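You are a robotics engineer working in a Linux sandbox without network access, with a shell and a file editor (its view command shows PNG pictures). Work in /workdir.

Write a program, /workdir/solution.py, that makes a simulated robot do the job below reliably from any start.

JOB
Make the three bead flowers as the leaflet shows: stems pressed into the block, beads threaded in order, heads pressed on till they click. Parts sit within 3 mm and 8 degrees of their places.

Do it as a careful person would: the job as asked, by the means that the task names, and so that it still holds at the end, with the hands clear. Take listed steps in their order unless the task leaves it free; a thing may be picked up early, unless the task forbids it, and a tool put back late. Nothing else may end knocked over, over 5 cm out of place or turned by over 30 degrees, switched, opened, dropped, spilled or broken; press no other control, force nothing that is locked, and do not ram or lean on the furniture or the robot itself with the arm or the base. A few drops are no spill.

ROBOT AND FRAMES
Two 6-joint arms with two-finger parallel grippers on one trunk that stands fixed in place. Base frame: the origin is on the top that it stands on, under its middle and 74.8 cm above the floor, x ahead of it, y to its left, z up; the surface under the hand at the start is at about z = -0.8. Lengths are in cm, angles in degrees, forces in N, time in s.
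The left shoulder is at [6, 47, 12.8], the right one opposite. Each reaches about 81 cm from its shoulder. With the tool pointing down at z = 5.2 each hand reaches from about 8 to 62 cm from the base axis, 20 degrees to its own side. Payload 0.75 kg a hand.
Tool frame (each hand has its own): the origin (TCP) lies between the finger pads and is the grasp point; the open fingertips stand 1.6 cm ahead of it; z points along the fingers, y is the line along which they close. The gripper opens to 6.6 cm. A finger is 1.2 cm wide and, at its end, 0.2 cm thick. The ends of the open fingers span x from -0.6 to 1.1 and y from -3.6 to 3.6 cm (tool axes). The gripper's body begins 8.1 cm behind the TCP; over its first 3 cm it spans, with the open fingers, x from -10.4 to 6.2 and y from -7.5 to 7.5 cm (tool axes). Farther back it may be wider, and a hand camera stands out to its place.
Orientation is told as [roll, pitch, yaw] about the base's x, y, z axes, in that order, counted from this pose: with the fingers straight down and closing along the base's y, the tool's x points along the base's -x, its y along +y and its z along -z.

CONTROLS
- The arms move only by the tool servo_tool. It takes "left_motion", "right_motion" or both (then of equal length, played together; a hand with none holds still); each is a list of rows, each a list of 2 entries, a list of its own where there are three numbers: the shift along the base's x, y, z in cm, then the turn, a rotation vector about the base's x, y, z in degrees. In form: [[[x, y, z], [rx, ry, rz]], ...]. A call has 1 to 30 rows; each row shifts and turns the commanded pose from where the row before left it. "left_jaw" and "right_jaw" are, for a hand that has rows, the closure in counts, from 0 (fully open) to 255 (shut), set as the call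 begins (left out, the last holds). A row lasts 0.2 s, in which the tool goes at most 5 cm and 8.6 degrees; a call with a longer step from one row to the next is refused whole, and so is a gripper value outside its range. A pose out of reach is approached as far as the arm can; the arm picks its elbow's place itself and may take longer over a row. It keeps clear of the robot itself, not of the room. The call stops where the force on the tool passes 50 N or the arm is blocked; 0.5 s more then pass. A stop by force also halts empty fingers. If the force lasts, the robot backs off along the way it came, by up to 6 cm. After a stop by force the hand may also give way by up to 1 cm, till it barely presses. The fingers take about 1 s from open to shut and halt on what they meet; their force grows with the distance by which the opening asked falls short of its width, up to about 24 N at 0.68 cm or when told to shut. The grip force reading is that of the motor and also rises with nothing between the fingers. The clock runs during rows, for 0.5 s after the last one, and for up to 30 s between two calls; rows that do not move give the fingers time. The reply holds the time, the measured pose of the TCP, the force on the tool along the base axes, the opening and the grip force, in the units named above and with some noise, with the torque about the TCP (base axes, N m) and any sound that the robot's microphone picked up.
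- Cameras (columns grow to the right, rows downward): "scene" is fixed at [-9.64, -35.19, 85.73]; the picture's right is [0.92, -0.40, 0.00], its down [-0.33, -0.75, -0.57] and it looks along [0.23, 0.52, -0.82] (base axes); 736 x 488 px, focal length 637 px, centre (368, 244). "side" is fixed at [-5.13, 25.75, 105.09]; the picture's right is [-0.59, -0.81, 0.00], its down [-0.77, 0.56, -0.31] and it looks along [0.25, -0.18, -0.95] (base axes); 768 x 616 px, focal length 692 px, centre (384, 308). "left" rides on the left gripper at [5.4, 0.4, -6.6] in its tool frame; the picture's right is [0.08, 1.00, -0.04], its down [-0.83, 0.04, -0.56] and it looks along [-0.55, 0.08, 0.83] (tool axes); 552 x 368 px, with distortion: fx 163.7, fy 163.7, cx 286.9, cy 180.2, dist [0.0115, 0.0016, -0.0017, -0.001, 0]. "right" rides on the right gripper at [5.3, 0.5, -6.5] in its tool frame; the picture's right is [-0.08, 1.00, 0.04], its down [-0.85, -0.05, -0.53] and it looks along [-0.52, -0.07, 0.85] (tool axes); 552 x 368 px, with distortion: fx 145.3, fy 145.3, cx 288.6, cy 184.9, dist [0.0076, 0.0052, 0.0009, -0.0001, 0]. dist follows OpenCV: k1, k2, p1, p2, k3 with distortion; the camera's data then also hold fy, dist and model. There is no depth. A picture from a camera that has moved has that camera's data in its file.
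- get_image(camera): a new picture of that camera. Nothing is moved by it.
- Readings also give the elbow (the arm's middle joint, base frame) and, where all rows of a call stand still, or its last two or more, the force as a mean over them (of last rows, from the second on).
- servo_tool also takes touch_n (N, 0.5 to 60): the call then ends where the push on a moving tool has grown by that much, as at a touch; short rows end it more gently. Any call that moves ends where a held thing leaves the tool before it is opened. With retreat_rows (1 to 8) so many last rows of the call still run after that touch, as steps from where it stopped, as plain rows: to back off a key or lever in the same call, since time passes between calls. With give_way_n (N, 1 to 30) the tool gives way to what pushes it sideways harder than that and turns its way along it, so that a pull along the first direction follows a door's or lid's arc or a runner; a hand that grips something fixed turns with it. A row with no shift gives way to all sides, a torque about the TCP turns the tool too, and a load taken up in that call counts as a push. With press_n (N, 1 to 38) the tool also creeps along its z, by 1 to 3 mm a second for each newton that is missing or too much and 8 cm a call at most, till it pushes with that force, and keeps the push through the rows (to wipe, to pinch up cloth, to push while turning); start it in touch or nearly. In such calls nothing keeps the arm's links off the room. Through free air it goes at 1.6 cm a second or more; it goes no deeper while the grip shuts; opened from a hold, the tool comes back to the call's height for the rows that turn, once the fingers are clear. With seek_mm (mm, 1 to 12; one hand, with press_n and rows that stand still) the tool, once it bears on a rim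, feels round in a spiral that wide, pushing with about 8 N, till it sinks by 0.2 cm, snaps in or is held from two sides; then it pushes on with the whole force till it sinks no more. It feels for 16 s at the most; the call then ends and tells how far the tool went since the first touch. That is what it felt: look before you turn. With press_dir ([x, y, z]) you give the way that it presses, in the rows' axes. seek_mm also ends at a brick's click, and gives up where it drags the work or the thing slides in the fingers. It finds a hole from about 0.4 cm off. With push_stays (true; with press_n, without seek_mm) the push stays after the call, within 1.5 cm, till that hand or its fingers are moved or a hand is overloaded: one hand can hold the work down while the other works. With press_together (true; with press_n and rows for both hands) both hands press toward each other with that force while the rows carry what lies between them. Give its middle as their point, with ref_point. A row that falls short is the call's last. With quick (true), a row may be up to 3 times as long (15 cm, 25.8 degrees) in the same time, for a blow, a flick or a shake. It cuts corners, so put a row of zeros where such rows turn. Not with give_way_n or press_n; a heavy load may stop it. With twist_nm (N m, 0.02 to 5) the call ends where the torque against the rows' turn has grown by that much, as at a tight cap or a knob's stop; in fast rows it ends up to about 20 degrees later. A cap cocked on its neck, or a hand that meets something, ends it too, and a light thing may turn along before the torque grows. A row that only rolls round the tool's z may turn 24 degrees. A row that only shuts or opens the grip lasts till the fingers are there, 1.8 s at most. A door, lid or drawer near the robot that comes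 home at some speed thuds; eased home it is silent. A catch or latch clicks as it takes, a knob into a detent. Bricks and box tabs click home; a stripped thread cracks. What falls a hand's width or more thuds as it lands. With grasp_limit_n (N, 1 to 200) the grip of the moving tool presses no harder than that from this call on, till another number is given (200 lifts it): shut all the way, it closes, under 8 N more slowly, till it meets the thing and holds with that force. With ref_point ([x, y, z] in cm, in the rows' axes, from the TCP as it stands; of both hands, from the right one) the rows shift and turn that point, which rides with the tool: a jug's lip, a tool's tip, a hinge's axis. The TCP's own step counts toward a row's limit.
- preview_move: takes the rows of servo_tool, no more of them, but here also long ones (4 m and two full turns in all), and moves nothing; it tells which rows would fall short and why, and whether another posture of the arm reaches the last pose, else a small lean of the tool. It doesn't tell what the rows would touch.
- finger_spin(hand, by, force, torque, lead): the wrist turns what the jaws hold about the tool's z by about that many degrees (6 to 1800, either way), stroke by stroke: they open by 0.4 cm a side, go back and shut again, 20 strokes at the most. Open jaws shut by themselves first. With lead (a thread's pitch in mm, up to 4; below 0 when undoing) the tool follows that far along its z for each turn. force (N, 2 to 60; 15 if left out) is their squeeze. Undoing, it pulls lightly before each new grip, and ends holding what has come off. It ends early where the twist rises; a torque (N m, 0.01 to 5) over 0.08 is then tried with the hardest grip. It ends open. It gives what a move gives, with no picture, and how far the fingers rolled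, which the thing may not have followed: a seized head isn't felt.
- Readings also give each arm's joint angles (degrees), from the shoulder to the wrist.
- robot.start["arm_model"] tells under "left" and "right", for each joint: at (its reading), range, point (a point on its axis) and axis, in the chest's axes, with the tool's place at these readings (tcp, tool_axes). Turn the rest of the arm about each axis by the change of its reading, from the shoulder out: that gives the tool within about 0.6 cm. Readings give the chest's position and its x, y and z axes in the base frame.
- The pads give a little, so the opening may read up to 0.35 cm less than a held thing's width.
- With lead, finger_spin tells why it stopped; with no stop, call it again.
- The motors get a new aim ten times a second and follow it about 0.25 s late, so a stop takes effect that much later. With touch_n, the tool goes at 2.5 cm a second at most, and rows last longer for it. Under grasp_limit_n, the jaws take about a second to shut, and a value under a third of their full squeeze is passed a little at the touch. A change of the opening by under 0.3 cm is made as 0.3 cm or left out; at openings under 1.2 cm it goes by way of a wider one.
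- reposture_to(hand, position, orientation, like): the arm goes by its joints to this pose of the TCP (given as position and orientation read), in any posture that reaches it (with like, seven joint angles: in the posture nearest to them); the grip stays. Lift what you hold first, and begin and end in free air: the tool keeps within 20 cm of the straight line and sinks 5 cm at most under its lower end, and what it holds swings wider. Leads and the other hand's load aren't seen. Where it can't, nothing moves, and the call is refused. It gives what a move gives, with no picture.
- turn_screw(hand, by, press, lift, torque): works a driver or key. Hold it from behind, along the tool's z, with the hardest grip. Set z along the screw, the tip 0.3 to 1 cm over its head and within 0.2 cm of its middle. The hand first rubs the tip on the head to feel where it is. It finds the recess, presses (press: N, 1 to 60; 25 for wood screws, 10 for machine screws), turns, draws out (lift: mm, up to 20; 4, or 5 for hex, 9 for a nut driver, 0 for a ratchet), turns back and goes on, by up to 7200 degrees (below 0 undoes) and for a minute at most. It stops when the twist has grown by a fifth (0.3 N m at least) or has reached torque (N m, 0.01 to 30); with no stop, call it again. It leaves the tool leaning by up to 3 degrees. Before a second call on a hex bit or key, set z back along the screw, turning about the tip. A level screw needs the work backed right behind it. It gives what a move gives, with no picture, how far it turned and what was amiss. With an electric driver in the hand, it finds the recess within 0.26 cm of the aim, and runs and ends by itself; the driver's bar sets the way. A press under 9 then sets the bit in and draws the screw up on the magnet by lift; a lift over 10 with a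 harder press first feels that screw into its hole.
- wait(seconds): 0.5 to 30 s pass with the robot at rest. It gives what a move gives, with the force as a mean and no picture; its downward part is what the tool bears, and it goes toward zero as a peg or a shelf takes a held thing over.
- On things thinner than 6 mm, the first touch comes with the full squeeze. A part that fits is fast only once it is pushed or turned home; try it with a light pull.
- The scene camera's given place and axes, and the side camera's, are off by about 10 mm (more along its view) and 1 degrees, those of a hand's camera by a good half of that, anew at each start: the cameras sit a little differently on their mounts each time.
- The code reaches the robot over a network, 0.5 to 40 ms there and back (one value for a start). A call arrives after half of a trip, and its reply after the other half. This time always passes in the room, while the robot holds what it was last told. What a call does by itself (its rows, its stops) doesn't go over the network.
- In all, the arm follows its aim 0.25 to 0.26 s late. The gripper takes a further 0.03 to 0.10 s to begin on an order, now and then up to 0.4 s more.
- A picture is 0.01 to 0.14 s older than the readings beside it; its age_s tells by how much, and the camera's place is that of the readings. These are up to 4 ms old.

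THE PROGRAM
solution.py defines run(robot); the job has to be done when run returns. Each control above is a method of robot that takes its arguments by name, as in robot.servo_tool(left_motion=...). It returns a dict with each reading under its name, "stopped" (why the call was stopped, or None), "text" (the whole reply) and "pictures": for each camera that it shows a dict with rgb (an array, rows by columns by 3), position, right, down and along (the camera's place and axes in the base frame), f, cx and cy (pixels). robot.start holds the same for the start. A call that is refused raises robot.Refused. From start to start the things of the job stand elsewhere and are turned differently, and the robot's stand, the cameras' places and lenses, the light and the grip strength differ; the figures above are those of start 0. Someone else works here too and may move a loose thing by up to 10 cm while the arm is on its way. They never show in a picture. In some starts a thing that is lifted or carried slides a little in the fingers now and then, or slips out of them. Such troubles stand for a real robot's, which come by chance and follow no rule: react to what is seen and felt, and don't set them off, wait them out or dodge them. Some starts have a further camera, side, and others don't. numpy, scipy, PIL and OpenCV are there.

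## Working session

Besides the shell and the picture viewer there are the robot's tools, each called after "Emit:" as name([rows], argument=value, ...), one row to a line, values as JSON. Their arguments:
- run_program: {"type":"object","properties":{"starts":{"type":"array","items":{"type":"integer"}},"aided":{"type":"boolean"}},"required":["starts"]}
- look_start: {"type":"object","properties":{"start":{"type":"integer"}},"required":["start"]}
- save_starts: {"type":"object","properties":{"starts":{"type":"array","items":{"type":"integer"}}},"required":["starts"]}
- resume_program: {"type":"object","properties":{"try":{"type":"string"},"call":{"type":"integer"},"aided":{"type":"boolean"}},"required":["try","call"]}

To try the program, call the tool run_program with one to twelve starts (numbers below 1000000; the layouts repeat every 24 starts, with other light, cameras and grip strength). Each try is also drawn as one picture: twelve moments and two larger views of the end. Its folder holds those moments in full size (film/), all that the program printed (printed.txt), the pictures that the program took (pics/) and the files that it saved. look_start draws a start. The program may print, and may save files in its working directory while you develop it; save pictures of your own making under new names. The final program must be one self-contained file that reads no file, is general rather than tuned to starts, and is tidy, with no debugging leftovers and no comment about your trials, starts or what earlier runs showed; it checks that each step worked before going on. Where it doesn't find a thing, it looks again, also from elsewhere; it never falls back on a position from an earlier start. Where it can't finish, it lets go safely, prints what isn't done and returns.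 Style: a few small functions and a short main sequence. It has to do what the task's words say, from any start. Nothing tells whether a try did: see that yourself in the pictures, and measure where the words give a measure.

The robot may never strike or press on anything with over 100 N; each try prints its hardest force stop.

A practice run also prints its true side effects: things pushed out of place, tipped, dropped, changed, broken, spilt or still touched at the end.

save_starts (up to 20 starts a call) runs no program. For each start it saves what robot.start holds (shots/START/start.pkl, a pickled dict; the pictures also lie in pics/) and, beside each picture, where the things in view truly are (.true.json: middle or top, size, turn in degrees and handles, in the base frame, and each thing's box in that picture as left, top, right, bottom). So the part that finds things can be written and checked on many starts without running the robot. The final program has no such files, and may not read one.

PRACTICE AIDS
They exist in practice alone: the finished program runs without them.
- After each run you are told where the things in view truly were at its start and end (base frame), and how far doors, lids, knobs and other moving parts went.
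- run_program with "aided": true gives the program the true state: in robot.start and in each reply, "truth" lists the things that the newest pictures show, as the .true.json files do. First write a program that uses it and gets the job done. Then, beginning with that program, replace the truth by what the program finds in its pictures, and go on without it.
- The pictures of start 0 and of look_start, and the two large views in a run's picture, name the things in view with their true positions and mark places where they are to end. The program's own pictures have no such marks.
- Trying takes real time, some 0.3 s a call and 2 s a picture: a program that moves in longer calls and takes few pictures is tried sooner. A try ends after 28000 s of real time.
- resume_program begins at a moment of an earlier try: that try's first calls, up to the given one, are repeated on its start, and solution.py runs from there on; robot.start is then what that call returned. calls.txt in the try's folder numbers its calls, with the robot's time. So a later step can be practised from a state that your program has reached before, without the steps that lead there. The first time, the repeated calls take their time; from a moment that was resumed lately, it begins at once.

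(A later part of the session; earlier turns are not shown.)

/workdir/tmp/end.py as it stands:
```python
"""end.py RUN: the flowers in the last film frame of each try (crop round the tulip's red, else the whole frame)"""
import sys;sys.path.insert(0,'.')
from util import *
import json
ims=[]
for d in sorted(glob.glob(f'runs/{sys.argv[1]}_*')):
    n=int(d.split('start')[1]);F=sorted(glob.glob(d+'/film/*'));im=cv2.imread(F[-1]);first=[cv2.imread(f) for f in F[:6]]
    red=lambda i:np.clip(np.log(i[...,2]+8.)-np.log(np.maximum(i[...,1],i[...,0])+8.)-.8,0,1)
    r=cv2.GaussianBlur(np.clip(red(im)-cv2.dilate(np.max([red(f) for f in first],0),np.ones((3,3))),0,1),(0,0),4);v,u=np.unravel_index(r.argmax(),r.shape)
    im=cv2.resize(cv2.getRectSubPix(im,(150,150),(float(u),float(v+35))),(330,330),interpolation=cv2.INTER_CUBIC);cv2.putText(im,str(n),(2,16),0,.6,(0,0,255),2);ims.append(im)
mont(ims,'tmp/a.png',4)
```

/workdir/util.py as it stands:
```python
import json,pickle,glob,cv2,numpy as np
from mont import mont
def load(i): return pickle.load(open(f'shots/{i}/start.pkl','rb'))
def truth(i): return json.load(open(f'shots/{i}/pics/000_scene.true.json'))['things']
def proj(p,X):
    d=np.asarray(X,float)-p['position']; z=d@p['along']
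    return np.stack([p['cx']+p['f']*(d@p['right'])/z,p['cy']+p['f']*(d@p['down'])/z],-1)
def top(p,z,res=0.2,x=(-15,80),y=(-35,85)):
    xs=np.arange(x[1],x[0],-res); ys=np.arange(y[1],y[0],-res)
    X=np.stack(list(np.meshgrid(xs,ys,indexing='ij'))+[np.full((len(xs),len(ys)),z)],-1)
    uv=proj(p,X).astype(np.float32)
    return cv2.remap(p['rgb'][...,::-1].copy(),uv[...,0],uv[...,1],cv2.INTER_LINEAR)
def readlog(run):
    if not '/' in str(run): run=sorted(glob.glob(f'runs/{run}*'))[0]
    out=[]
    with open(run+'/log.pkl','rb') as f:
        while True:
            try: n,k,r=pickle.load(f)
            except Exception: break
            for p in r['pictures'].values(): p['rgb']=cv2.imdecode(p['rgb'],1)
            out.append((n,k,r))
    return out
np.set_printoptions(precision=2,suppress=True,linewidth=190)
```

```bash
cd /workdir; cmp solution.py runs/064_start337/solution.py && cmp solution.py runs/053_start314/solution.py && echo "same file as run"; grep -nE "DEV|say\(|note\(|open\(|pickle|truth|start [0-9]" solution.py; python tmp/lint.py; cmp solution.py tmp/final_053.py; python tmp/end.py 064
```

```text
same file as run
long function fit 30
unused def run
```

View /workdir/tmp/a.png

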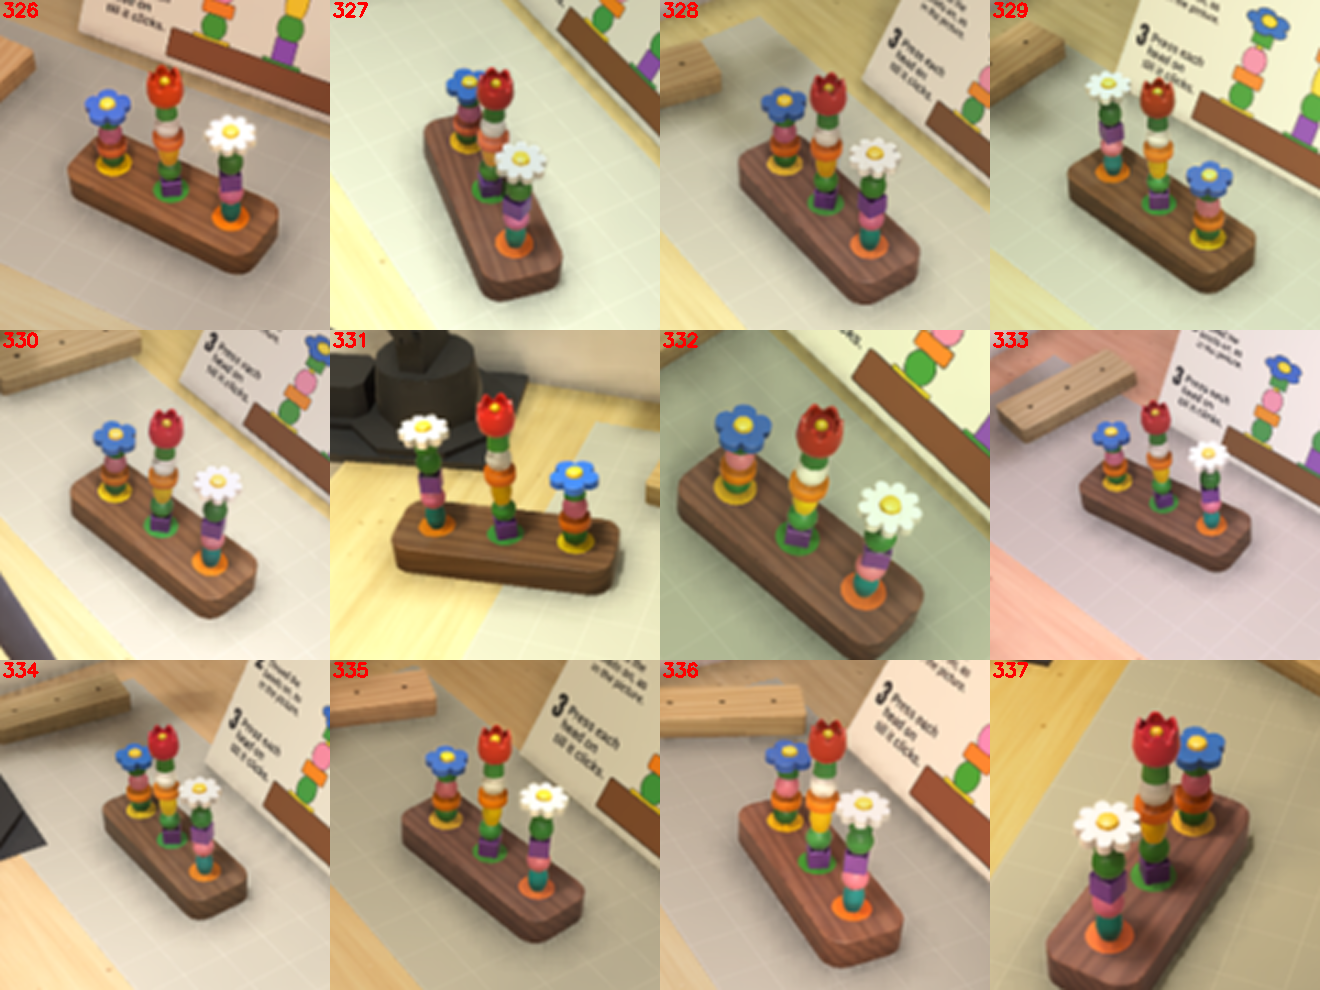

